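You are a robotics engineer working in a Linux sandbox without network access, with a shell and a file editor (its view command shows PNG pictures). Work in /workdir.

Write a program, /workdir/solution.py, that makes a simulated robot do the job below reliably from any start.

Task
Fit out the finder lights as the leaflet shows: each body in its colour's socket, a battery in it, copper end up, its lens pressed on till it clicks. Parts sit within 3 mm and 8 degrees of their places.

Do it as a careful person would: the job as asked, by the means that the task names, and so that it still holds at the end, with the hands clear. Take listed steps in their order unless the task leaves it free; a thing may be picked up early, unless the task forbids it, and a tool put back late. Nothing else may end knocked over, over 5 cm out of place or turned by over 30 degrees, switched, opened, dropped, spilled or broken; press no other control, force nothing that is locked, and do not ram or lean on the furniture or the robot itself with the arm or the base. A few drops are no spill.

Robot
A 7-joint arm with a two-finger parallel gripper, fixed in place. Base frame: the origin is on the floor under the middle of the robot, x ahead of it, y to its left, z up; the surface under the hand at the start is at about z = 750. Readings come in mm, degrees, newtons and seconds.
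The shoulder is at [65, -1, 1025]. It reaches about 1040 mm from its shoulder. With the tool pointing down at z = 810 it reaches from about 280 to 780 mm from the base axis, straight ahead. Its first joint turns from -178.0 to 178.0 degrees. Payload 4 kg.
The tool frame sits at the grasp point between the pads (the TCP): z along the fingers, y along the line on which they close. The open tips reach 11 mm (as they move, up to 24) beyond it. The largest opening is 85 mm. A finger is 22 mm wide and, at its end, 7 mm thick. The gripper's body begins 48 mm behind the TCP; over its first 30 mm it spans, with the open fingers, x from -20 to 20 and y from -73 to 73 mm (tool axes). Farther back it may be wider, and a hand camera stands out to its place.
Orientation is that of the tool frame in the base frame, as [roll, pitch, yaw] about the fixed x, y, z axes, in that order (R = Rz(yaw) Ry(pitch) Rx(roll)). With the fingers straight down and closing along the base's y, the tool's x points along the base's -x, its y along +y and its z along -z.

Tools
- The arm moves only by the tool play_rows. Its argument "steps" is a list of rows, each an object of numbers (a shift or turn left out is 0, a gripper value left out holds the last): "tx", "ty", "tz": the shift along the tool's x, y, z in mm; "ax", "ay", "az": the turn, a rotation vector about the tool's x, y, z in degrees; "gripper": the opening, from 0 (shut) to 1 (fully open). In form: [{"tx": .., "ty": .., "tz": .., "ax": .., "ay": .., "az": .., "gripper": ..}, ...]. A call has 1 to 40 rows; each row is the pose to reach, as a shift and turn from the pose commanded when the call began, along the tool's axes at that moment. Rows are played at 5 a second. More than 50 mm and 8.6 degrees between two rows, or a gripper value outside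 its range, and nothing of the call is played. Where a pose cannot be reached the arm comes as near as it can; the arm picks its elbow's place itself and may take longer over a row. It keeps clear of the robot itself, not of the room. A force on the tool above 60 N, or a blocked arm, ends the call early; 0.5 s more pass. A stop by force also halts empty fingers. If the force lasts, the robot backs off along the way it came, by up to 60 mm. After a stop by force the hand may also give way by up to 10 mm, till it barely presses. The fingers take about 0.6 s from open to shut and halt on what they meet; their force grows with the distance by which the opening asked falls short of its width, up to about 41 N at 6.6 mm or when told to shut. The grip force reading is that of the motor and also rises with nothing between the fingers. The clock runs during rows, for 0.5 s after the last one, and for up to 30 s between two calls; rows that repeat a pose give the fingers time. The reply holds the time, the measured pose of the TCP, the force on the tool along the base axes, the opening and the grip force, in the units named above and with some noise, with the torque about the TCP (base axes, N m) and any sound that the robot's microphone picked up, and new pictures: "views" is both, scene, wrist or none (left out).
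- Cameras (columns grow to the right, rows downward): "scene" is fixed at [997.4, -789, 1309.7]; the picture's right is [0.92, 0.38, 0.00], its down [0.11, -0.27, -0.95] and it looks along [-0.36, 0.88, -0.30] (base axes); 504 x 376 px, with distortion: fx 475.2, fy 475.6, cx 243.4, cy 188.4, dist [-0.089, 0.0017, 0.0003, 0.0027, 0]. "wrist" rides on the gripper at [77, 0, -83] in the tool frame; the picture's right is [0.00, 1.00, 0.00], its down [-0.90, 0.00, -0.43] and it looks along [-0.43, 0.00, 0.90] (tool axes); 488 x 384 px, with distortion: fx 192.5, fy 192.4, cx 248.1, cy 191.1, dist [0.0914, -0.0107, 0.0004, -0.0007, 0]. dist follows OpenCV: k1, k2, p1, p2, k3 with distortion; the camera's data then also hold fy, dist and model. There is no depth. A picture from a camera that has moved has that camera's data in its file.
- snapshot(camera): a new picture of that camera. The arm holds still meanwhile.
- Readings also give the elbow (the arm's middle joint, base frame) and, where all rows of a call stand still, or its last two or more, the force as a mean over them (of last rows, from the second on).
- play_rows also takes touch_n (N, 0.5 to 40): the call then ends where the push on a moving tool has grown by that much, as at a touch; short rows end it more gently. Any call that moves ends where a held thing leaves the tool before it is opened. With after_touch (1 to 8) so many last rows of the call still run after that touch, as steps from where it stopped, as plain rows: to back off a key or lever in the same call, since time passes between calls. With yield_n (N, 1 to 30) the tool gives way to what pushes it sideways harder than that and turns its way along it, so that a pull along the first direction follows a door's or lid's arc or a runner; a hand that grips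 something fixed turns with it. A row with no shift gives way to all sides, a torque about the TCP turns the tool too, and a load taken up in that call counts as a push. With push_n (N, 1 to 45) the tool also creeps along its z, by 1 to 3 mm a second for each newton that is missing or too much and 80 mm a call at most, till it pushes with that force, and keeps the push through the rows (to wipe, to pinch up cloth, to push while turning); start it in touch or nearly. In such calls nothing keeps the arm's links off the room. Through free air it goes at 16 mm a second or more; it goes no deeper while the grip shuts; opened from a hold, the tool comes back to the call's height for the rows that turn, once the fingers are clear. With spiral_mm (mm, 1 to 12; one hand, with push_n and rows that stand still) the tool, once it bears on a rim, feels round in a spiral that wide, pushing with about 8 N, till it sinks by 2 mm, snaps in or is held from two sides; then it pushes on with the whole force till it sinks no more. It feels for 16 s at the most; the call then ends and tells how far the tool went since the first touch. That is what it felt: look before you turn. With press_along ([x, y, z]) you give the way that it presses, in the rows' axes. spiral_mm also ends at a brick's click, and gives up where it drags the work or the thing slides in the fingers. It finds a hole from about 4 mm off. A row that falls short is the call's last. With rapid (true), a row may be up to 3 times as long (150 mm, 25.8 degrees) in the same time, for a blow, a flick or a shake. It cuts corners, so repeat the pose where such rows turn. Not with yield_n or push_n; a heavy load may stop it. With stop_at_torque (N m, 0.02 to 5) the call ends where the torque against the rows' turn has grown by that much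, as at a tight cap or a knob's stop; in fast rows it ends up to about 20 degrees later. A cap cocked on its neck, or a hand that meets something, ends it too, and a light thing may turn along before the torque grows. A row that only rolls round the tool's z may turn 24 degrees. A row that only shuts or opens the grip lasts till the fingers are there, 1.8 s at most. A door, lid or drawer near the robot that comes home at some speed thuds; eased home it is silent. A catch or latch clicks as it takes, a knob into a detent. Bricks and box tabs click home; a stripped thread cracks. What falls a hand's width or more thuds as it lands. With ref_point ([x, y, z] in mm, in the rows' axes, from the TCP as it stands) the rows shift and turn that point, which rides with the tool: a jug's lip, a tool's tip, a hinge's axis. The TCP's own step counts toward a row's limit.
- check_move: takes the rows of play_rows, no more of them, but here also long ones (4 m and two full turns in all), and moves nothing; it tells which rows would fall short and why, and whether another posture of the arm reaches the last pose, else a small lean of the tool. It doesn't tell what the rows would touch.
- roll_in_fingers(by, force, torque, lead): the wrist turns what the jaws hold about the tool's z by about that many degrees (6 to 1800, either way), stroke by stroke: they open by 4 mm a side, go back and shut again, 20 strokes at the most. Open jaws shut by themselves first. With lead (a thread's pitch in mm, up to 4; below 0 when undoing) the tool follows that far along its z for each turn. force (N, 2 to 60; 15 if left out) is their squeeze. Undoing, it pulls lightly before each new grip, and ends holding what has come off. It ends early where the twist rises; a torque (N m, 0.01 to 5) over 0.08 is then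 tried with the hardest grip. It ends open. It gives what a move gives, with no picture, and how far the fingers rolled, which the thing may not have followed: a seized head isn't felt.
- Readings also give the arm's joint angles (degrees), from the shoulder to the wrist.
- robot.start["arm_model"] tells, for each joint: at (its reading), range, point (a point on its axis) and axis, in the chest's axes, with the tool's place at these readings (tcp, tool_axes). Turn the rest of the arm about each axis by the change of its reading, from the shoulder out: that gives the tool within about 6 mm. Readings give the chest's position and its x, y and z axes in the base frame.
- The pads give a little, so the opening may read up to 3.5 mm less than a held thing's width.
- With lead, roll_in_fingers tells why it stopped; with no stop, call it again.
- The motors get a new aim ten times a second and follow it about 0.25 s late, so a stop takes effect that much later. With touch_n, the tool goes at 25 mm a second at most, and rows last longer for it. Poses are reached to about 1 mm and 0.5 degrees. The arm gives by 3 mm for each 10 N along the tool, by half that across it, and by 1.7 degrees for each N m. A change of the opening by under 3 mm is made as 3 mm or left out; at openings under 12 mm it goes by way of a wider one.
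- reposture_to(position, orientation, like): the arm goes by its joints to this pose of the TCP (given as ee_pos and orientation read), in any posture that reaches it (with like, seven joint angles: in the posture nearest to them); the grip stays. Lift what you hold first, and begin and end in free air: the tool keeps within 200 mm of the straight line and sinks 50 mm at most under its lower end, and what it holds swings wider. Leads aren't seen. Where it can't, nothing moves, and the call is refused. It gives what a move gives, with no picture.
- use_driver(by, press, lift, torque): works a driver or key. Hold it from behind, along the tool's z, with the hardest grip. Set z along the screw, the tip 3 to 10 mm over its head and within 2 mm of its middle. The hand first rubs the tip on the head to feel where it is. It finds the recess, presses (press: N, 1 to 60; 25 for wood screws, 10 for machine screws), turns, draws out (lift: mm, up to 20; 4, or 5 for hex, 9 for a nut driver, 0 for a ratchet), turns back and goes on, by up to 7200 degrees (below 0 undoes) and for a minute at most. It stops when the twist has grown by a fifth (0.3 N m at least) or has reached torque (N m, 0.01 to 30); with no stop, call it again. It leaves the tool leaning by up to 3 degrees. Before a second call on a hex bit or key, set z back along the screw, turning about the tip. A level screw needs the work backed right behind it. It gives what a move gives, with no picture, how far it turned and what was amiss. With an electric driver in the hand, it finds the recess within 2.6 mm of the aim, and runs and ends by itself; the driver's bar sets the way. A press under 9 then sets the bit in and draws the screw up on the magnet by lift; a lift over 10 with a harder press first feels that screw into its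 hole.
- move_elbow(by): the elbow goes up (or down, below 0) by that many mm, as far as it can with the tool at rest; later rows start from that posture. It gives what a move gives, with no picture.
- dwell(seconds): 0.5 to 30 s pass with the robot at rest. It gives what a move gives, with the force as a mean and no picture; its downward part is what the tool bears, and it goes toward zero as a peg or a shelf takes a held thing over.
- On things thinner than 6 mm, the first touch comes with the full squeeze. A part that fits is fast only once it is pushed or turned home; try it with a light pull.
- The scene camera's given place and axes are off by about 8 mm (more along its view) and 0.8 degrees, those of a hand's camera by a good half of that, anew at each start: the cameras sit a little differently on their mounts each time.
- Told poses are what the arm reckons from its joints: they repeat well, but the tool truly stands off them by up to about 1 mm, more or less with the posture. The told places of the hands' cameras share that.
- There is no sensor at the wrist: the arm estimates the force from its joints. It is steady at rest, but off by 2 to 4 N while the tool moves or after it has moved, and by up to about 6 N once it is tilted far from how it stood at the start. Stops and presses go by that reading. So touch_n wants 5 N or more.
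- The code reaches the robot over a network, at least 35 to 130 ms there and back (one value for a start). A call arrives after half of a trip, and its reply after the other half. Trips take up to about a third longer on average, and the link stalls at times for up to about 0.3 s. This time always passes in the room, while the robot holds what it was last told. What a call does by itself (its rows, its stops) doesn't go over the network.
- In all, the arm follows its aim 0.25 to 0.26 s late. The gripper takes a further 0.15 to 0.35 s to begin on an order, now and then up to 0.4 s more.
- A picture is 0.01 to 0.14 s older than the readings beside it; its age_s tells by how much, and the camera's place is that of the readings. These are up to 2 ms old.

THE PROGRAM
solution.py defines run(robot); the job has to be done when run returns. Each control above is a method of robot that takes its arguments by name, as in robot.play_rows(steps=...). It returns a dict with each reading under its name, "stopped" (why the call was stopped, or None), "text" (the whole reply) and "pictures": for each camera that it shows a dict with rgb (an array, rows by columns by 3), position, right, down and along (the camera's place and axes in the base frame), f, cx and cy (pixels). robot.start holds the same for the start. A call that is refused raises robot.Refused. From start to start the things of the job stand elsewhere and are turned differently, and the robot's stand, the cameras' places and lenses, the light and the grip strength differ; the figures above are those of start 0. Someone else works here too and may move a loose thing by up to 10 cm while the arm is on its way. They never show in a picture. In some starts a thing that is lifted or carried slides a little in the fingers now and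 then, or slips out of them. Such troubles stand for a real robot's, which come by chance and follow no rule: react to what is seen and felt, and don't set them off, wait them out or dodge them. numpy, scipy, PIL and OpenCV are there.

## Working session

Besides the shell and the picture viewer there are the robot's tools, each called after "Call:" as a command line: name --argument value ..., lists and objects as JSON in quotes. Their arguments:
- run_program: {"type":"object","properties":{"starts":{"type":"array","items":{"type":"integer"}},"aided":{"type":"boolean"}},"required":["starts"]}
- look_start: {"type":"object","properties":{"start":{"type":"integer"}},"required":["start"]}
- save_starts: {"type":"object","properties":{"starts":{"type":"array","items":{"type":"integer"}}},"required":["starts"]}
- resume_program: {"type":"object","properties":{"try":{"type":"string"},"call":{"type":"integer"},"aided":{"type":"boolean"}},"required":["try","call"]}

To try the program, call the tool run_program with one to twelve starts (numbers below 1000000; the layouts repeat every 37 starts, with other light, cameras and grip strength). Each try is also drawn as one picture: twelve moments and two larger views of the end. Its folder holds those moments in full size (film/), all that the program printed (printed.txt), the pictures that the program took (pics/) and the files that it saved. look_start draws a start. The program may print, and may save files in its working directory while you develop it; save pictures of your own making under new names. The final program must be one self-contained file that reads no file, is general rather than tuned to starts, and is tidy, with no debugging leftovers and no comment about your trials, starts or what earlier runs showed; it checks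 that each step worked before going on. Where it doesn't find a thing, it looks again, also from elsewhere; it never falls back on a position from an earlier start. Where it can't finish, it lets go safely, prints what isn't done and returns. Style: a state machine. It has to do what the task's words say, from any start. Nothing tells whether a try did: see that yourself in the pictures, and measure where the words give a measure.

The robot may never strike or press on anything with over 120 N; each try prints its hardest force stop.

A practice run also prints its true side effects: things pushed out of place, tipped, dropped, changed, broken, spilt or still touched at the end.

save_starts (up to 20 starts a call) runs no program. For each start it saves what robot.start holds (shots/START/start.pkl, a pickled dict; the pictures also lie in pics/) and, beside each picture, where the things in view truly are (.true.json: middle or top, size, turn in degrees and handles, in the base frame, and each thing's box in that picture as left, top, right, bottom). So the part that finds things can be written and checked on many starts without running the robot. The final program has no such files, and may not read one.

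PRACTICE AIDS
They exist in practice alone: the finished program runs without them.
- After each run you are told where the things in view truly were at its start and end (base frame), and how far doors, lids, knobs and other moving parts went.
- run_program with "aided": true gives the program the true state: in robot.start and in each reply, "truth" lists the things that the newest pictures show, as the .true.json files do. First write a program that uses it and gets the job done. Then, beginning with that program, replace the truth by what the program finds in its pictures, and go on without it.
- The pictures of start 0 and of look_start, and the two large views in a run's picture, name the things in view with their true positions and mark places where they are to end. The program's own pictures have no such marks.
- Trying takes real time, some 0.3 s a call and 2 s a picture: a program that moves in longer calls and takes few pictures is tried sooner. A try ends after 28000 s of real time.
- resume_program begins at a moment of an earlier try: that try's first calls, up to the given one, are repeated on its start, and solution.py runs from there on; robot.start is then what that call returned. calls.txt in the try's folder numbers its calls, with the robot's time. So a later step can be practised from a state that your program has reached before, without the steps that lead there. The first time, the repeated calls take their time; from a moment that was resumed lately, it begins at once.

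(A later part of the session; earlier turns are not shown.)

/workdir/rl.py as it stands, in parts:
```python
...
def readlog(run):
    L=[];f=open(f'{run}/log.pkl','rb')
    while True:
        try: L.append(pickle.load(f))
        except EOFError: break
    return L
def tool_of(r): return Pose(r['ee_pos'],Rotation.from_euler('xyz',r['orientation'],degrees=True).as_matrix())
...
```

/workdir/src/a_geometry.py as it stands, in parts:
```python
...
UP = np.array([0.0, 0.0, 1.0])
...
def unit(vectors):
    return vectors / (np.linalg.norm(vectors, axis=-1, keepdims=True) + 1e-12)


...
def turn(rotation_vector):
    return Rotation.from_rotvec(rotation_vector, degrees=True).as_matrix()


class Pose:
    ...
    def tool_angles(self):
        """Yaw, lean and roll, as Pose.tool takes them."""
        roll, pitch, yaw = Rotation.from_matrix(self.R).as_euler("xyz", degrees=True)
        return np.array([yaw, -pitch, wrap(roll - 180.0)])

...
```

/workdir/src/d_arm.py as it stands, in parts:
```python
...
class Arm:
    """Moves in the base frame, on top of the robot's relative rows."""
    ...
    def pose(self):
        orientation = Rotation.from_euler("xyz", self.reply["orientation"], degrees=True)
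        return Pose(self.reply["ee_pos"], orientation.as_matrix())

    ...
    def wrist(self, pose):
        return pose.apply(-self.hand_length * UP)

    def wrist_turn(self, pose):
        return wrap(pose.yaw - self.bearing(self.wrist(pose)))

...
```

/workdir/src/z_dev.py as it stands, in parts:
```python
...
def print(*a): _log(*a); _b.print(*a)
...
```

Call:
run_program --starts '[1,2,5,9,10,18,21,25,7,30,14,36]' --aided true

```text
start 1: the program ran to its end; ended at 72 s after 47 calls; force stops 0; side effects: none; picture: runs/010_start1/film.png
truly, at the start (base frame, mm): red light body middle [652.0, 359.0, 774.0], turned -55.0 degrees; battery middle [588.0, 238.0, 778.0], turned 0.0 degrees; yellow light body middle [590.0, 326.0, 774.0], turned -140.0 degrees; battery middle [588.0, 194.0, 778.0], turned 0.0 degrees; green light body middle [713.0, 390.0, 774.0], turned -10.0 degrees; battery middle [588.0, 150.0, 778.0], turned 0.0 degrees; blue light body middle [590.0, 387.0, 774.0], turned -110.0 degrees; battery middle [588.0, 106.0, 778.0], turned 0.0 degrees; purple light body middle [713.0, 325.0, 774.0], turned -165.0 degrees; battery middle [588.0, 62.0, 778.0], turned 0.0 degrees; red lens middle [588.0, -28.0, 767.0], turned 0.0 degrees; yellow lens middle [712.0, -88.0, 767.0], turned 0.0 degrees; green lens middle [588.0, -88.0, 767.0], turned 0.0 degrees; blue lens middle [650.0, -58.0, 767.0], turned 0.0 degrees; purple lens middle [712.0, -28.0, 767.0], turned 0.0 degrees; kit tray middle [650.0, 150.0, 760.0], turned -90.0 degrees
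truly, at the end (base frame, mm): red light body middle [652.0, 359.0, 774.0], turned -55.0 degrees; battery middle [588.0, 238.0, 778.0], turned 0.0 degrees; yellow light body middle [590.0, 326.0, 774.0], turned -140.0 degrees; battery middle [588.0, 194.0, 778.0], turned 0.0 degrees; green light body middle [713.0, 390.0, 774.0], turned -10.0 degrees; battery middle [588.0, 150.0, 778.0], turned 0.0 degrees; blue light body middle [590.0, 387.0, 774.0], turned -110.0 degrees; battery middle [588.0, 106.0, 778.0], turned 0.0 degrees; purple light body middle [713.0, 325.0, 774.0], turned -165.0 degrees; battery middle [588.0, 62.0, 778.0], turned 0.0 degrees; red lens middle [588.0, -28.0, 767.0], turned 0.0 degrees; yellow lens middle [712.0, -88.0, 767.0], turned 0.0 degrees; green lens middle [588.0, -88.0, 767.0], turned 0.0 degrees; blue lens middle [650.0, -58.0, 767.0], turned 0.0 degrees; purple lens middle [712.0, -28.0, 767.0], turned 0.0 degrees; packing tape roll middle [894.0, 421.0, 776.0], turned -34.0 degrees
truly, parts that move: pen button slides from 0 (shut) to 5 (open) mm: -0 at the start, -0 to -0 on the way, -0 at the end
t 71 {'approach': -15, 'grasp': -15, 'align': -15, 'insert': -15, 'inspect': -1}

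start 2: the program ran to its end; ended at 70 s after 50 calls; force stops 0; side effects: none; picture: runs/010_start2/film.png
truly, at the start (base frame, mm): red light body middle [652.0, 359.0, 774.0], turned -55.0 degrees; battery middle [588.0, 238.0, 778.0], turned 0.0 degrees; yellow light body middle [590.0, 326.0, 774.0], turned -140.0 degrees; battery middle [588.0, 194.0, 778.0], turned 0.0 degrees; green light body middle [713.0, 390.0, 774.0], turned -10.0 degrees; battery middle [588.0, 150.0, 778.0], turned 0.0 degrees; blue light body middle [590.0, 387.0, 774.0], turned -110.0 degrees; battery middle [588.0, 106.0, 778.0], turned 0.0 degrees; purple light body middle [713.0, 325.0, 774.0], turned -165.0 degrees; battery middle [588.0, 62.0, 778.0], turned 0.0 degrees; red lens middle [588.0, -28.0, 767.0], turned 0.0 degrees; yellow lens middle [712.0, -88.0, 767.0], turned 0.0 degrees; green lens middle [588.0, -88.0, 767.0], turned 0.0 degrees; blue lens middle [650.0, -58.0, 767.0], turned 0.0 degrees; purple lens middle [712.0, -28.0, 767.0], turned 0.0 degrees
truly, at the end (base frame, mm): red light body middle [652.0, 359.0, 774.0], turned -55.0 degrees; battery middle [588.0, 238.0, 778.0], turned 0.0 degrees; yellow light body middle [590.0, 326.0, 774.0], turned -140.0 degrees; battery middle [588.0, 194.0, 778.0], turned 0.0 degrees; green light body middle [713.0, 390.0, 774.0], turned -10.0 degrees; battery middle [588.0, 150.0, 778.0], turned 0.0 degrees; blue light body middle [590.0, 387.0, 774.0], turned -110.0 degrees; battery middle [588.0, 106.0, 778.0], turned 0.0 degrees; purple light body middle [713.0, 325.0, 774.0], turned -165.0 degrees; battery middle [588.0, 62.0, 778.0], turned 0.0 degrees; red lens middle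 [588.0, -28.0, 767.0], turned 0.0 degrees; yellow lens middle [712.0, -88.0, 767.0], turned 0.0 degrees; green lens middle [588.0, -88.0, 767.0], turned 0.0 degrees; blue lens middle [650.0, -58.0, 767.0], turned 0.0 degrees; purple lens middle [712.0, -28.0, 767.0], turned 0.0 degrees; charging dock middle [702.0, 150.0, 769.0], turned -90.0 degrees
truly, parts that move: pen button slides from 0 (shut) to 5 (open) mm: -0 at the start, -0 to -0 on the way, -0 at the end
t 70 {'approach': -15, 'grasp': -15, 'align': -15, 'insert': -15, 'inspect': -1}

start 5: the program ran to its end; ended at 68 s after 47 calls; force stops 0; side effects: none; picture: runs/010_start5/film.png
truly, at the start (base frame, mm): red light body middle [502.0, 459.0, 774.0], turned -55.0 degrees; battery middle [438.0, 338.0, 778.0], turned 0.0 degrees; yellow light body middle [440.0, 426.0, 774.0], turned -140.0 degrees; battery middle [438.0, 294.0, 778.0], turned 0.0 degrees; green light body middle [563.0, 490.0, 774.0], turned -10.0 degrees; battery middle [438.0, 250.0, 778.0], turned 0.0 degrees; blue light body middle [440.0, 487.0, 774.0], turned -110.0 degrees; battery middle [438.0, 206.0, 778.0], turned 0.0 degrees; purple light body middle [563.0, 425.0, 774.0], turned -165.0 degrees; battery middle [438.0, 162.0, 778.0], turned 0.0 degrees; red lens middle [438.0, 72.0, 767.0], turned 0.0 degrees; yellow lens middle [562.0, 12.0, 767.0], turned 0.0 degrees; green lens middle [438.0, 12.0, 767.0], turned 0.0 degrees; blue lens middle [500.0, 42.0, 767.0], turned 0.0 degrees; purple lens middle [562.0, 72.0, 767.0], turned 0.0 degrees; charging dock middle [552.0, 250.0, 769.0], turned -90.0 degrees
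truly, at the end (base frame, mm): red light body middle [502.0, 459.0, 774.0], turned -55.0 degrees; battery middle [438.0, 338.0, 778.0], turned 0.0 degrees; yellow light body middle [440.0, 426.0, 774.0], turned -140.0 degrees; battery middle [438.0, 294.0, 778.0], turned 0.0 degrees; green light body middle [563.0, 490.0, 774.0], turned -10.0 degrees; battery middle [438.0, 250.0, 778.0], turned 0.0 degrees; blue light body middle [440.0, 487.0, 774.0], turned -110.0 degrees; battery middle [438.0, 206.0, 778.0], turned 0.0 degrees; purple light body middle [563.0, 425.0, 774.0], turned -165.0 degrees; battery middle [438.0, 162.0, 778.0], turned 0.0 degrees; red lens middle [438.0, 72.0, 767.0], turned 0.0 degrees; yellow lens middle [562.0, 12.0, 767.0], turned 0.0 degrees; green lens middle [438.0, 12.0, 767.0], turned 0.0 degrees; blue lens middle [500.0, 42.0, 767.0], turned 0.0 degrees; purple lens middle [562.0, 72.0, 767.0], turned 0.0 degrees; packing tape roll middle [744.0, 521.0, 776.0], turned -34.0 degrees
truly, parts that move: pen button slides from 0 (shut) to 5 (open) mm: -0 at the start, -0 to -0 on the way, -0 at the end
t 68 {'approach': -15, 'grasp': -15, 'align': -15, 'insert': -15, 'inspect': -1}

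start 9: the program ran to its end; ended at 86 s after 55 calls; force stops 0; side effects: none; picture: runs/010_start9/film.png
truly, at the start (base frame, mm): red light body middle [502.0, 459.0, 774.0], turned -55.0 degrees; battery middle [438.0, 338.0, 778.0], turned 0.0 degrees; yellow light body middle [440.0, 426.0, 774.0], turned -140.0 degrees; battery middle [438.0, 294.0, 778.0], turned 0.0 degrees; green light body middle [563.0, 490.0, 774.0], turned -10.0 degrees; battery middle [438.0, 250.0, 778.0], turned 0.0 degrees; blue light body middle [440.0, 487.0, 774.0], turned -110.0 degrees; battery middle [438.0, 206.0, 778.0], turned 0.0 degrees; purple light body middle [563.0, 425.0, 774.0], turned -165.0 degrees; battery middle [438.0, 162.0, 778.0], turned 0.0 degrees; red lens middle [438.0, 72.0, 767.0], turned 0.0 degrees; yellow lens middle [562.0, 12.0, 767.0], turned 0.0 degrees; green lens middle [438.0, 12.0, 767.0], turned 0.0 degrees; blue lens middle [500.0, 42.0, 767.0], turned 0.0 degrees; purple lens middle [562.0, 72.0, 767.0], turned 0.0 degrees; ballpoint pen middle [704.0, 52.0, 755.0], turned -73.0 degrees
truly, at the end (base frame, mm): red light body middle [502.0, 459.0, 774.0], turned -55.0 degrees; battery middle [438.0, 338.0, 778.0], turned 0.0 degrees; yellow light body middle [440.0, 426.0, 774.0], turned -140.0 degrees; battery middle [438.0, 294.0, 778.0], turned 0.0 degrees; green light body middle [563.0, 490.0, 774.0], turned -10.0 degrees; battery middle [438.0, 250.0, 778.0], turned 0.0 degrees; blue light body middle [440.0, 487.0, 774.0], turned -110.0 degrees; battery middle [438.0, 206.0, 778.0], turned 0.0 degrees; purple light body middle [544.0, 449.0, 774.0], turned -168.0 degrees; battery middle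 [438.0, 162.0, 778.0], turned 0.0 degrees; red lens middle [438.0, 72.0, 767.0], turned 0.0 degrees; yellow lens middle [562.0, 12.0, 767.0], turned 0.0 degrees; green lens middle [438.0, 12.0, 767.0], turned 0.0 degrees; blue lens middle [500.0, 42.0, 767.0], turned 0.0 degrees; purple lens middle [562.0, 72.0, 767.0], turned 0.0 degrees; packing tape roll middle [744.0, 521.0, 776.0], turned -34.0 degrees
truly, parts that move: pen button slides from 0 (shut) to 5 (open) mm: -0 at the start, -0 to -0 on the way, -0 at the end
t 86 {'approach': -15, 'grasp': -15, 'align': -15, 'insert': -15, 'inspect': -1}

start 10: the program ran to its end; ended at 68 s after 46 calls; force stops 0; side effects: none; picture: runs/010_start10/film.png
truly, at the start (base frame, mm): red light body middle [136.0, 715.0, 774.0], turned -10.0 degrees; battery middle [177.0, 584.0, 778.0], turned 45.0 degrees; yellow light body middle [115.0, 648.0, 774.0], turned -95.0 degrees; battery middle [208.0, 553.0, 778.0], turned 45.0 degrees; green light body middle [157.0, 780.0, 774.0], turned 35.0 degrees; battery middle [239.0, 522.0, 778.0], turned 45.0 degrees; blue light body middle [73.0, 691.0, 774.0], turned -65.0 degrees; battery middle [270.0, 491.0, 778.0], turned 45.0 degrees; purple light body middle [203.0, 734.0, 774.0], turned -120.0 degrees; battery middle [301.0, 460.0, 778.0], turned 45.0 degrees; red lens middle [365.0, 396.0, 767.0], turned 45.0 degrees; yellow lens middle [495.0, 441.0, 767.0], turned 45.0 degrees; green lens middle [407.0, 354.0, 767.0], turned 45.0 degrees; blue lens middle [430.0, 419.0, 767.0], turned 45.0 degrees; purple lens middle [452.0, 484.0, 767.0], turned 45.0 degrees; kit tray middle [283.0, 566.0, 760.0], turned -45.0 degrees
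truly, at the end (base frame, mm): red light body middle [136.0, 715.0, 774.0], turned -10.0 degrees; battery middle [177.0, 584.0, 778.0], turned 45.0 degrees; yellow light body middle [115.0, 648.0, 774.0], turned -95.0 degrees; battery middle [208.0, 553.0, 778.0], turned 45.0 degrees; green light body middle [157.0, 780.0, 774.0], turned 35.0 degrees; battery middle [239.0, 522.0, 778.0], turned 45.0 degrees; blue light body middle [73.0, 691.0, 774.0], turned -65.0 degrees; battery middle [270.0, 491.0, 778.0], turned 45.0 degrees; purple light body middle [203.0, 734.0, 774.0], turned -120.0 degrees; battery middle [301.0, 460.0, 778.0], turned 45.0 degrees; red lens middle [365.0, 396.0, 767.0], turned 45.0 degrees; yellow lens middle [495.0, 441.0, 767.0], turned 45.0 degrees; green lens middle [407.0, 354.0, 767.0], turned 45.0 degrees; blue lens middle [430.0, 419.0, 767.0], turned 45.0 degrees; purple lens middle [452.0, 484.0, 767.0], turned 45.0 degrees; charging dock middle [319.0, 603.0, 769.0], turned -45.0 degrees
truly, parts that move: pen button slides from 0 (shut) to 5 (open) mm: -0 at the start, -0 to -0 on the way, -0 at the end
t 68 {'approach': -15, 'grasp': -15, 'align': -15, 'insert': -15, 'inspect': -1}

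start 18: the program ran to its end; ended at 67 s after 47 calls; force stops 0; side effects: none; picture: runs/010_start18/film.png
truly, at the start (base frame, mm): red light body middle [652.0, 359.0, 774.0], turned -55.0 degrees; battery middle [588.0, 238.0, 778.0], turned 0.0 degrees; yellow light body middle [590.0, 326.0, 774.0], turned -140.0 degrees; battery middle [588.0, 194.0, 778.0], turned 0.0 degrees; green light body middle [712.0, 390.0, 774.0], turned -10.0 degrees; battery middle [588.0, 150.0, 778.0], turned 0.0 degrees; blue light body middle [590.0, 387.0, 774.0], turned -110.0 degrees; battery middle [588.0, 106.0, 778.0], turned 0.0 degrees; purple light body middle [713.0, 326.0, 774.0], turned -165.0 degrees; battery middle [588.0, 62.0, 778.0], turned 0.0 degrees; red lens middle [588.0, -28.0, 767.0], turned 0.0 degrees; yellow lens middle [712.0, -88.0, 767.0], turned 0.0 degrees; green lens middle [588.0, -88.0, 767.0], turned 0.0 degrees; blue lens middle [650.0, -58.0, 767.0], turned 0.0 degrees; purple lens middle [712.0, -28.0, 767.0], turned 0.0 degrees; kit tray middle [650.0, 150.0, 760.0], turned -90.0 degrees
truly, at the end (base frame, mm): red light body middle [652.0, 359.0, 774.0], turned -55.0 degrees; battery middle [588.0, 238.0, 778.0], turned 0.0 degrees; yellow light body middle [590.0, 326.0, 774.0], turned -140.0 degrees; battery middle [588.0, 194.0, 778.0], turned 0.0 degrees; green light body middle [712.0, 390.0, 774.0], turned -10.0 degrees; battery middle [588.0, 150.0, 778.0], turned 0.0 degrees; blue light body middle [590.0, 387.0, 774.0], turned -110.0 degrees; battery middle [588.0, 106.0, 778.0], turned 0.0 degrees; purple light body middle [713.0, 326.0, 774.0], turned -165.0 degrees; battery middle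 [588.0, 62.0, 778.0], turned 0.0 degrees; red lens middle [588.0, -28.0, 767.0], turned 0.0 degrees; yellow lens middle [712.0, -88.0, 767.0], turned 0.0 degrees; green lens middle [588.0, -88.0, 767.0], turned 0.0 degrees; blue lens middle [650.0, -58.0, 767.0], turned 0.0 degrees; purple lens middle [712.0, -28.0, 767.0], turned 0.0 degrees; kit tray middle [650.0, 150.0, 760.0], turned -90.0 degrees
truly, parts that move: pen button slides from 0 (shut) to 5 (open) mm: -0 at the start, -0 to -0 on the way, -0 at the end
t 67 {'approach': -15, 'grasp': -15, 'align': -15, 'insert': -15, 'inspect': -1}

start 21: the program ran to its end; ended at 76 s after 43 calls; force stops 0; side effects: none; picture: runs/010_start21/film.png
truly, at the start (base frame, mm): red light body middle [502.0, 459.0, 774.0], turned -55.0 degrees; battery middle [438.0, 338.0, 778.0], turned 0.0 degrees; yellow light body middle [440.0, 426.0, 774.0], turned -140.0 degrees; battery middle [438.0, 294.0, 778.0], turned 0.0 degrees; green light body middle [563.0, 490.0, 774.0], turned -10.0 degrees; battery middle [438.0, 250.0, 778.0], turned 0.0 degrees; blue light body middle [440.0, 487.0, 774.0], turned -110.0 degrees; battery middle [438.0, 206.0, 778.0], turned 0.0 degrees; purple light body middle [563.0, 425.0, 774.0], turned -165.0 degrees; battery middle [438.0, 162.0, 778.0], turned 0.0 degrees; red lens middle [438.0, 72.0, 767.0], turned 0.0 degrees; yellow lens middle [562.0, 12.0, 767.0], turned 0.0 degrees; green lens middle [438.0, 12.0, 767.0], turned 0.0 degrees; blue lens middle [500.0, 42.0, 767.0], turned 0.0 degrees; purple lens middle [562.0, 72.0, 767.0], turned 0.0 degrees; ballpoint pen middle [704.0, 52.0, 755.0], turned -73.0 degrees
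truly, at the end (base frame, mm): red light body middle [502.0, 459.0, 774.0], turned -55.0 degrees; battery middle [438.0, 338.0, 778.0], turned 0.0 degrees; yellow light body middle [440.0, 426.0, 774.0], turned -140.0 degrees; battery middle [438.0, 294.0, 778.0], turned 0.0 degrees; green light body middle [563.0, 490.0, 774.0], turned -10.0 degrees; battery middle [438.0, 250.0, 778.0], turned 0.0 degrees; blue light body middle [440.0, 487.0, 774.0], turned -110.0 degrees; battery middle [438.0, 206.0, 778.0], turned 0.0 degrees; purple light body middle [563.0, 425.0, 774.0], turned -165.0 degrees; battery middle [438.0, 162.0, 778.0], turned 0.0 degrees; red lens middle [438.0, 72.0, 767.0], turned 0.0 degrees; yellow lens middle [562.0, 12.0, 767.0], turned 0.0 degrees; green lens middle [438.0, 12.0, 767.0], turned 0.0 degrees; blue lens middle [500.0, 42.0, 767.0], turned 0.0 degrees; purple lens middle [562.0, 72.0, 767.0], turned 0.0 degrees; kit tray middle [500.0, 250.0, 760.0], turned -90.0 degrees
truly, parts that move: pen button slides from 0 (shut) to 5 (open) mm: -0 at the start, -0 to -0 on the way, -0 at the end
Stopping: too many attempts to calibrate the camera
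t 75 {'calibrate': 4, 'survey': -1, 'examine': -5, 'approach': -15, 'grasp': -15, 'align': -15, 'insert': -15, 'recover': 4, 'inspect': -1}

start 25: the program ran to its end; ended at 71 s after 47 calls; force stops 0; side effects: none; picture: runs/010_start25/film.png
truly, at the start (base frame, mm): red light body middle [652.0, 359.0, 774.0], turned -55.0 degrees; battery middle [588.0, 238.0, 778.0], turned 0.0 degrees; yellow light body middle [590.0, 326.0, 774.0], turned -140.0 degrees; battery middle [588.0, 194.0, 778.0], turned 0.0 degrees; green light body middle [712.0, 390.0, 774.0], turned -10.0 degrees; battery middle [588.0, 150.0, 778.0], turned 0.0 degrees; blue light body middle [590.0, 387.0, 774.0], turned -110.0 degrees; battery middle [588.0, 106.0, 778.0], turned 0.0 degrees; purple light body middle [713.0, 326.0, 774.0], turned -165.0 degrees; battery middle [588.0, 62.0, 778.0], turned 0.0 degrees; red lens middle [588.0, -28.0, 767.0], turned 0.0 degrees; yellow lens middle [712.0, -88.0, 767.0], turned 0.0 degrees; green lens middle [588.0, -88.0, 767.0], turned 0.0 degrees; blue lens middle [650.0, -58.0, 767.0], turned 0.0 degrees; purple lens middle [712.0, -28.0, 767.0], turned 0.0 degrees; kit tray middle [650.0, 150.0, 760.0], turned -90.0 degrees
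truly, at the end (base frame, mm): red light body middle [652.0, 359.0, 774.0], turned -55.0 degrees; battery middle [588.0, 238.0, 778.0], turned 0.0 degrees; yellow light body middle [590.0, 326.0, 774.0], turned -140.0 degrees; battery middle [588.0, 194.0, 778.0], turned 0.0 degrees; green light body middle [712.0, 390.0, 774.0], turned -10.0 degrees; battery middle [588.0, 150.0, 778.0], turned 0.0 degrees; blue light body middle [590.0, 387.0, 774.0], turned -110.0 degrees; battery middle [588.0, 106.0, 778.0], turned 0.0 degrees; purple light body middle [713.0, 326.0, 774.0], turned -165.0 degrees; battery middle [588.0, 62.0, 778.0], turned 0.0 degrees; red lens middle [588.0, -28.0, 767.0], turned 0.0 degrees; yellow lens middle [712.0, -88.0, 767.0], turned 0.0 degrees; green lens middle [588.0, -88.0, 767.0], turned 0.0 degrees; blue lens middle [650.0, -58.0, 767.0], turned 0.0 degrees; purple lens middle [712.0, -28.0, 767.0], turned 0.0 degrees; kit tray middle [650.0, 150.0, 760.0], turned -90.0 degrees
truly, parts that move: pen button slides from 0 (shut) to 5 (open) mm: -0 at the start, -0 to -0 on the way, -0 at the end
t 70 {'approach': -15, 'grasp': -15, 'align': -15, 'insert': -15, 'inspect': -1}

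start 7: the program ran to its end; ended at 65 s after 46 calls; force stops 0; side effects: none; picture: runs/010_start7/film.png
truly, at the start (base frame, mm): red light body middle [171.0, 609.0, 774.0], turned -10.0 degrees; battery middle [212.0, 478.0, 778.0], turned 45.0 degrees; yellow light body middle [151.0, 541.0, 774.0], turned -95.0 degrees; battery middle [243.0, 447.0, 778.0], turned 45.0 degrees; green light body middle [192.0, 674.0, 774.0], turned 35.0 degrees; battery middle [274.0, 416.0, 778.0], turned 45.0 degrees; blue light body middle [108.0, 585.0, 774.0], turned -65.0 degrees; battery middle [305.0, 385.0, 778.0], turned 45.0 degrees; purple light body middle [238.0, 628.0, 774.0], turned -120.0 degrees; battery middle [336.0, 354.0, 778.0], turned 45.0 degrees; red lens middle [400.0, 290.0, 767.0], turned 45.0 degrees; yellow lens middle [530.0, 335.0, 767.0], turned 45.0 degrees; green lens middle [443.0, 248.0, 767.0], turned 45.0 degrees; blue lens middle [465.0, 313.0, 767.0], turned 45.0 degrees; purple lens middle [488.0, 378.0, 767.0], turned 45.0 degrees; kit tray middle [318.0, 460.0, 760.0], turned -45.0 degrees
truly, at the end (base frame, mm): red light body middle [171.0, 609.0, 774.0], turned -10.0 degrees; battery middle [212.0, 478.0, 778.0], turned 45.0 degrees; yellow light body middle [176.0, 525.0, 774.0], turned -94.0 degrees; battery middle [243.0, 447.0, 778.0], turned 45.0 degrees; green light body middle [192.0, 674.0, 774.0], turned 35.0 degrees; battery middle [274.0, 416.0, 778.0], turned 45.0 degrees; blue light body middle [108.0, 585.0, 774.0], turned -65.0 degrees; battery middle [305.0, 385.0, 778.0], turned 45.0 degrees; purple light body middle [238.0, 628.0, 774.0], turned -120.0 degrees; battery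 middle [336.0, 354.0, 778.0], turned 45.0 degrees; red lens middle [400.0, 290.0, 767.0], turned 45.0 degrees; yellow lens middle [530.0, 335.0, 767.0], turned 45.0 degrees; green lens middle [443.0, 248.0, 767.0], turned 45.0 degrees; blue lens middle [465.0, 313.0, 767.0], turned 45.0 degrees; purple lens middle [488.0, 378.0, 767.0], turned 45.0 degrees; kit tray middle [318.0, 460.0, 760.0], turned -45.0 degrees
truly, parts that move: pen button slides from 0 (shut) to 5 (open) mm: -0 at the start, -0 to -0 on the way, -0 at the end
t 65 {'approach': -15, 'grasp': -15, 'align': -15, 'insert': -15, 'inspect': -1}

start 30: the program ran to its end; ended at 70 s after 47 calls; force stops 0; side effects: none; picture: runs/010_start30/film.png
truly, at the start (base frame, mm): red light body middle [652.0, 359.0, 774.0], turned -55.0 degrees; battery middle [588.0, 238.0, 778.0], turned 0.0 degrees; yellow light body middle [590.0, 326.0, 774.0], turned -140.0 degrees; battery middle [588.0, 194.0, 778.0], turned 0.0 degrees; green light body middle [713.0, 390.0, 774.0], turned -10.0 degrees; battery middle [588.0, 150.0, 778.0], turned 0.0 degrees; blue light body middle [590.0, 387.0, 774.0], turned -110.0 degrees; battery middle [588.0, 106.0, 778.0], turned 0.0 degrees; purple light body middle [713.0, 325.0, 774.0], turned -165.0 degrees; battery middle [588.0, 62.0, 778.0], turned 0.0 degrees; red lens middle [588.0, -28.0, 767.0], turned 0.0 degrees; yellow lens middle [712.0, -88.0, 767.0], turned 0.0 degrees; green lens middle [588.0, -88.0, 767.0], turned 0.0 degrees; blue lens middle [650.0, -58.0, 767.0], turned 0.0 degrees; purple lens middle [712.0, -28.0, 767.0], turned 0.0 degrees; kit tray middle [650.0, 150.0, 760.0], turned -90.0 degrees
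truly, at the end (base frame, mm): red light body middle [652.0, 359.0, 774.0], turned -55.0 degrees; battery middle [588.0, 238.0, 778.0], turned 0.0 degrees; yellow light body middle [590.0, 326.0, 774.0], turned -140.0 degrees; battery middle [588.0, 194.0, 778.0], turned 0.0 degrees; green light body middle [713.0, 390.0, 774.0], turned -10.0 degrees; battery middle [588.0, 150.0, 778.0], turned 0.0 degrees; blue light body middle [590.0, 387.0, 774.0], turned -110.0 degrees; battery middle [588.0, 106.0, 778.0], turned 0.0 degrees; purple light body middle [713.0, 325.0, 774.0], turned -165.0 degrees; battery middle [588.0, 62.0, 778.0], turned 0.0 degrees; red lens middle [588.0, -28.0, 767.0], turned 0.0 degrees; yellow lens middle [712.0, -88.0, 767.0], turned 0.0 degrees; green lens middle [588.0, -88.0, 767.0], turned 0.0 degrees; blue lens middle [650.0, -58.0, 767.0], turned 0.0 degrees; purple lens middle [712.0, -28.0, 767.0], turned 0.0 degrees; kit tray middle [650.0, 150.0, 760.0], turned -90.0 degrees
truly, parts that move: pen button slides from 0 (shut) to 5 (open) mm: -0 at the start, -0 to -0 on the way, -0 at the end
t 70 {'approach': -15, 'grasp': -15, 'align': -15, 'insert': -15, 'inspect': -1}

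start 14: the program ran to its end; ended at 69 s after 47 calls; force stops 0; side effects: none; picture: runs/010_start14/film.png
truly, at the start (base frame, mm): red light body middle [101.0, 609.0, 774.0], turned -10.0 degrees; battery middle [141.0, 478.0, 778.0], turned 45.0 degrees; yellow light body middle [80.0, 541.0, 774.0], turned -95.0 degrees; battery middle [173.0, 447.0, 778.0], turned 45.0 degrees; green light body middle [122.0, 674.0, 774.0], turned 35.0 degrees; battery middle [204.0, 416.0, 778.0], turned 45.0 degrees; blue light body middle [38.0, 585.0, 774.0], turned -65.0 degrees; battery middle [235.0, 385.0, 778.0], turned 45.0 degrees; purple light body middle [168.0, 628.0, 774.0], turned -120.0 degrees; battery middle [266.0, 354.0, 778.0], turned 45.0 degrees; red lens middle [330.0, 290.0, 767.0], turned 45.0 degrees; yellow lens middle [460.0, 335.0, 767.0], turned 45.0 degrees; green lens middle [372.0, 247.0, 767.0], turned 45.0 degrees; blue lens middle [395.0, 313.0, 767.0], turned 45.0 degrees; purple lens middle [417.0, 378.0, 767.0], turned 45.0 degrees; ballpoint pen middle [532.0, 463.0, 755.0], turned -28.0 degrees
truly, at the end (base frame, mm): red light body middle [101.0, 609.0, 774.0], turned -10.0 degrees; battery middle [141.0, 478.0, 778.0], turned 45.0 degrees; yellow light body middle [80.0, 541.0, 774.0], turned -95.0 degrees; battery middle [173.0, 447.0, 778.0], turned 45.0 degrees; green light body middle [122.0, 674.0, 774.0], turned 35.0 degrees; battery middle [204.0, 416.0, 778.0], turned 45.0 degrees; blue light body middle [38.0, 585.0, 774.0], turned -65.0 degrees; battery middle [235.0, 385.0, 778.0], turned 45.0 degrees; purple light body middle [168.0, 628.0, 774.0], turned -120.0 degrees;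 battery middle [266.0, 354.0, 778.0], turned 45.0 degrees; red lens middle [330.0, 290.0, 767.0], turned 45.0 degrees; yellow lens middle [460.0, 335.0, 767.0], turned 45.0 degrees; green lens middle [372.0, 247.0, 767.0], turned 45.0 degrees; blue lens middle [395.0, 313.0, 767.0], turned 45.0 degrees; purple lens middle [417.0, 378.0, 767.0], turned 45.0 degrees; charging dock middle [284.0, 496.0, 769.0], turned -45.0 degrees
truly, parts that move: pen button slides from 0 (shut) to 5 (open) mm: -0 at the start, -0 to -0 on the way, -0 at the end
t 69 {'approach': -15, 'grasp': -15, 'align': -15, 'insert': -15, 'inspect': -1}

start 36: the program ran to its end; ended at 66 s after 47 calls; force stops 0; side effects: none; picture: runs/010_start36/film.png
truly, at the start (base frame, mm): red light body middle [652.0, 359.0, 774.0], turned -55.0 degrees; battery middle [588.0, 238.0, 778.0], turned 0.0 degrees; yellow light body middle [590.0, 326.0, 774.0], turned -140.0 degrees; battery middle [588.0, 194.0, 778.0], turned 0.0 degrees; green light body middle [713.0, 390.0, 774.0], turned -10.0 degrees; battery middle [588.0, 150.0, 778.0], turned 0.0 degrees; blue light body middle [590.0, 387.0, 774.0], turned -110.0 degrees; battery middle [588.0, 106.0, 778.0], turned 0.0 degrees; purple light body middle [713.0, 325.0, 774.0], turned -165.0 degrees; battery middle [588.0, 62.0, 778.0], turned 0.0 degrees; red lens middle [588.0, -28.0, 767.0], turned 0.0 degrees; yellow lens middle [712.0, -88.0, 767.0], turned 0.0 degrees; green lens middle [588.0, -88.0, 767.0], turned 0.0 degrees; blue lens middle [650.0, -58.0, 767.0], turned 0.0 degrees; purple lens middle [712.0, -28.0, 767.0], turned 0.0 degrees; kit tray middle [650.0, 150.0, 760.0], turned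 -90.0 degrees
truly, at the end (base frame, mm): red light body middle [652.0, 359.0, 774.0], turned -55.0 degrees; battery middle [588.0, 238.0, 778.0], turned 0.0 degrees; yellow light body middle [590.0, 326.0, 774.0], turned -140.0 degrees; battery middle [588.0, 194.0, 778.0], turned 0.0 degrees; green light body middle [713.0, 390.0, 774.0], turned -10.0 degrees; battery middle [588.0, 150.0, 778.0], turned 0.0 degrees; blue light body middle [590.0, 387.0, 774.0], turned -110.0 degrees; battery middle [588.0, 106.0, 778.0], turned 0.0 degrees; purple light body middle [713.0, 325.0, 774.0], turned -165.0 degrees; battery middle [588.0, 62.0, 778.0], turned 0.0 degrees; red lens middle [588.0, -28.0, 767.0], turned 0.0 degrees; yellow lens middle [712.0, -88.0, 767.0], turned 0.0 degrees; green lens middle [588.0, -88.0, 767.0], turned 0.0 degrees; blue lens middle [650.0, -58.0, 767.0], turned 0.0 degrees; purple lens middle [712.0, -28.0, 767.0], turned 0.0 degrees; kit tray middle [650.0, 150.0, 760.0], turned -90.0 degrees
truly, parts that move: pen button slides from 0 (shut) to 5 (open) mm: -0 at the start, -0 to -0 on the way, -0 at the end
t 66 {'approach': -15, 'grasp': -15, 'align': -15, 'insert': -15, 'inspect': -1}
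```

```bash
cd /workdir && cut -c1-330 runs/010_start21/debug.txt | head -14; cut -c1-200 runs/010_start9/debug.txt; python3 - <<'E'
exec(open('/workdir/rl.py').read())
for e in readlog('runs/010_start21')[:14]:
    if 'ee_pos' in e[3]: print(e[0],e[1],len(e[2].get('steps',[])),e[3]['ee_pos'],e[3]['orientation'],e[3]['joint angles'],e[3]['stopped'])
E
```

```text
[1] find_dock
[12] calibrate
    ! 18 calibrate ['out of reach, approached as far as the arm can: row 8 (row 8: joint 7 at its end (1 is at the shoulder); short by 2.0 mm and 5.0 degrees)'] [531.4, 259.4, 897.2] 85.2
  !! Stopped the arm fell short of its goal
[19] recover
[20] calibrate
    ! 26 calibrate ['out of reach, approached as far as the arm can: row 9 (row 9: joint 6, 7 at its end (1 is at the shoulder); short by 5.0 mm and 7.0 degrees)'] [506.7, 247.2, 899.3] 85.2
  !! Stopped the arm fell short of its goal
[27] recover
[28] calibrate
    ! 34 calibrate ['out of reach, approached as far as the arm can: row 8 (row 8: joint 7 at its end (1 is at the shoulder); short by 6.0 mm and 8.0 degrees)'] [551.6, 268.1, 895.9] 85.2
  !! Stopped the arm fell short of its goal
[35] recover
[36] calibrate
[1] find_dock
[12] calibrate
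mount [  2.74   1.62 -12.8    0.12  -0.03   1.  ] [551.34 251.3  783.83] -90.79
[20] survey
  tray [  0. -54. -30.] loose 15 min 0.6 unsure [] missing []
[26] examine
  measure red body [501.6 460.1 773.8] tilt 0 head -98.6 s 0.94 -> red body [500.  458.9 773.9] tilt 0 head 37.2 s 0.55 (3s)
[32] examine
  measure yellow body [439.  431.  773.8] tilt 0 head -47.4 s 0.89 -> yellow body [437.6 429.1 774. ] tilt 0 head -48.9 s 0.56 (4s)
[38] examine
  measure green body [561.4 488.5 773.8] tilt 0 head -159.7 s 0.78 -> green body [560.6 488.9 773.8] tilt 0 head 79.7 s 0.52 (3s)
[44] examine
  measure blue body [437.2 490.2 773.8] tilt 0 head 23.9 s 0.60 -> blue body [436.8 487.9 773.9] tilt 0 head -14.7 s 0.56 (3s)
[50] examine
  measure purple body [560.7 428.4 773.8] tilt 0 head 95.0 s 0.79 -> None (3s)
0 start 0 [460.0, 9.2, 1042.9] [180.0, 0.1, 179.9] [-47.0, 46.3, -97.3, 90.3, 46.1, 95.0, 131.6] None
1 play_rows 14 [556.8, 11.2, 1029.4] [179.9, -5.5, 83.5] [-35.6, 40.9, -67.0, 74.3, 32.6, 84.5, 56.9] None
2 play_rows 13 [638.1, 11.8, 1017.2] [-179.8, -9.7, 1.3] [-20.4, 37.0, -41.3, 69.2, 26.5, 72.6, -17.5] None
4 play_rows 7 [567.4, 10.5, 910.5] [180.0, -34.8, 1.2] [-3.3, 20.6, -5.5, 123.5, 61.0, 2.2, -60.4] None
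6 play_rows 13 [511.1, -363.1, 1016.5] [-179.9, -9.9, -38.7] [-58.6, 36.0, -37.2, 69.5, 23.6, 71.5, -15.7] None
8 play_rows 7 [455.6, -318.5, 909.9] [180.0, -35.1, -38.7] [-40.7, 20.6, -2.0, 123.9, 50.0, 0.7, -49.6] None
10 play_rows 20 [495.1, 381.0, 1016.2] [179.8, -9.9, 41.4] [13.6, 42.2, -57.8, 69.2, 39.1, 77.0, -25.4] None
12 play_rows 9 [487.5, 214.1, 866.7] [179.9, -31.8, 26.9] [5.0, 27.2, -28.0, 128.0, 111.7, 13.3, -108.5] None
```

```bash
cd /workdir && cat > t9.py <<'E'
exec(open('rl.py').read())
class R0: pass
def wj(self,pose):
    reach = self.wrist(pose) - self.shoulder
    length, way = np.linalg.norm(reach), unit(reach)
    along = min((self.upper_arm ** 2 - self.forearm ** 2 + length ** 2) / (2 * length),self.upper_arm)
    elbow = along * way + np.sqrt(self.upper_arm ** 2 - along ** 2) * unit(UP - way[2] * way)
    z=unit(reach-elbow); y=unit(np.cross(UP,way)); F=np.column_stack([np.cross(y,z),y,z])
    return Rotation.from_matrix(F.T@pose.R@turn([0,0,180])).as_euler('ZYZ',degrees=True)
rows=[]
for run in sorted(glob.glob('runs/009_*')+glob.glob('runs/010_*')+glob.glob('runs/008_*')):
    L=readlog(run); r=R0(); r.start=L[0][3]; arm=Arm(r)
    for e in L:
        if 'ee_pos' in e[3] and e[1]=='play_rows':
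            T=tool_of(e[3]); rows.append((run[5:],e[0],e[4],np.array(e[3]['joint angles']),wj(arm,T),T.tool_angles()[1],arm.wrist_turn(T)))
for r in rows[3:400:45]: print(r)
J=np.array([r[3] for r in rows]); print(np.percentile(J,[0,1,10,50,90,99,100],axis=0))
print([ (r[0],r[1],r[2],r[3][[2,4,5,6]].round().tolist(),r[4].round().tolist(),round(r[5])) for r in rows if abs(r[3][4])>75 and '21' not in r[0]][::3][:14])
E
python3 t9.py
```

```text
('008_start1', 6, 'calibrate', array([  0. ,  52.2, -19.2,  52.1,   8. ,  74.4,  65. ]), array([  7.89,  74.38, -73.1 ]), np.float64(7.999999999999998), 71.11754692992082)
('008_start10', 3, 'calibrate', array([ 75.9,  33.1,  13. , 109.5, -50. ,   9. ,  47.4]), array([-0.5 ,  5.93,  0.59]), np.float64(32.1), -0.09821065509405003)
('008_start10', 78, 'approach', array([ 77.8,  52.1,  33.6,  59.5, -26.1,  74.7,  -3.7]), array([-0.94, 71.27, 19.24]), np.float64(0.6999999999999946), -18.94159905692726)
('008_start17', 72, 'approach', array([ 61.7,  74.1, -69.8,  46.7,  64.5,  86.8, 110.4]), array([   0.22,   71.49, -135.38]), np.float64(0.09999999999999377), 135.31207955239643)
('008_start3', 55, 'insert', array([ 74.8,  46.7,  18.1,  80. , -13. ,  41. ,  -8.9]), array([-7.56, 40.48, 24.06]), np.float64(15.000000000000009), -18.891119532667318)
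('008_start4', 52, 'grasp', array([82.5, 62.5, -6.5, 44. ,  5.9, 73.5, 37.1]), array([  0.13,  73.51, -39.56]), np.float64(0.200000000000013), 39.527306882718165)
('008_start4', 122, 'grasp', array([ 80. ,  34.1,  13.3, 105.6, -11.3,  41.9, -15.7]), array([ 0.07, 41.16, 26.4 ]), np.float64(-0.30000000000000676), -26.44636752605365)
('008_start4', 192, 'verify', array([ 79.1,  42.5,  14.4,  80.6, -11.4,  58.4, -17.9]), array([-0.05, 57.65, 26.75]), np.float64(-0.1000000000000065), -26.720226704588157)
('008_start5', 23, 'grasp', array([ 42.5,  58. ,  -7.9,  59.4,   7.6,  63. , -16. ]), array([-0.02, 62.73, 11.76]), np.float64(0.09999999999998106), -11.753925540523682)
[[ -58.6    13.8   -69.8    19.3   -59.5  -117.4  -175.5 ]
 [ -14.37   24.51  -53.59   28.    -32.4    -4.25 -110.7 ]
 [  14.5    34.9   -35.5    43.    -20.1    37.9   -58.6 ]
 [  62.5    47.      7.2    76.8    -7.3    58.2   -15.9 ]
 [  85.     65.4    22.7   103.9    34.2    75.2    17.4 ]
 [  98.39   74.74   42.    119.2    60.99   86.99   88.36]
 [ 107.8    87.    124.1   132.9   155.9   115.7   139.  ]]
[]
```

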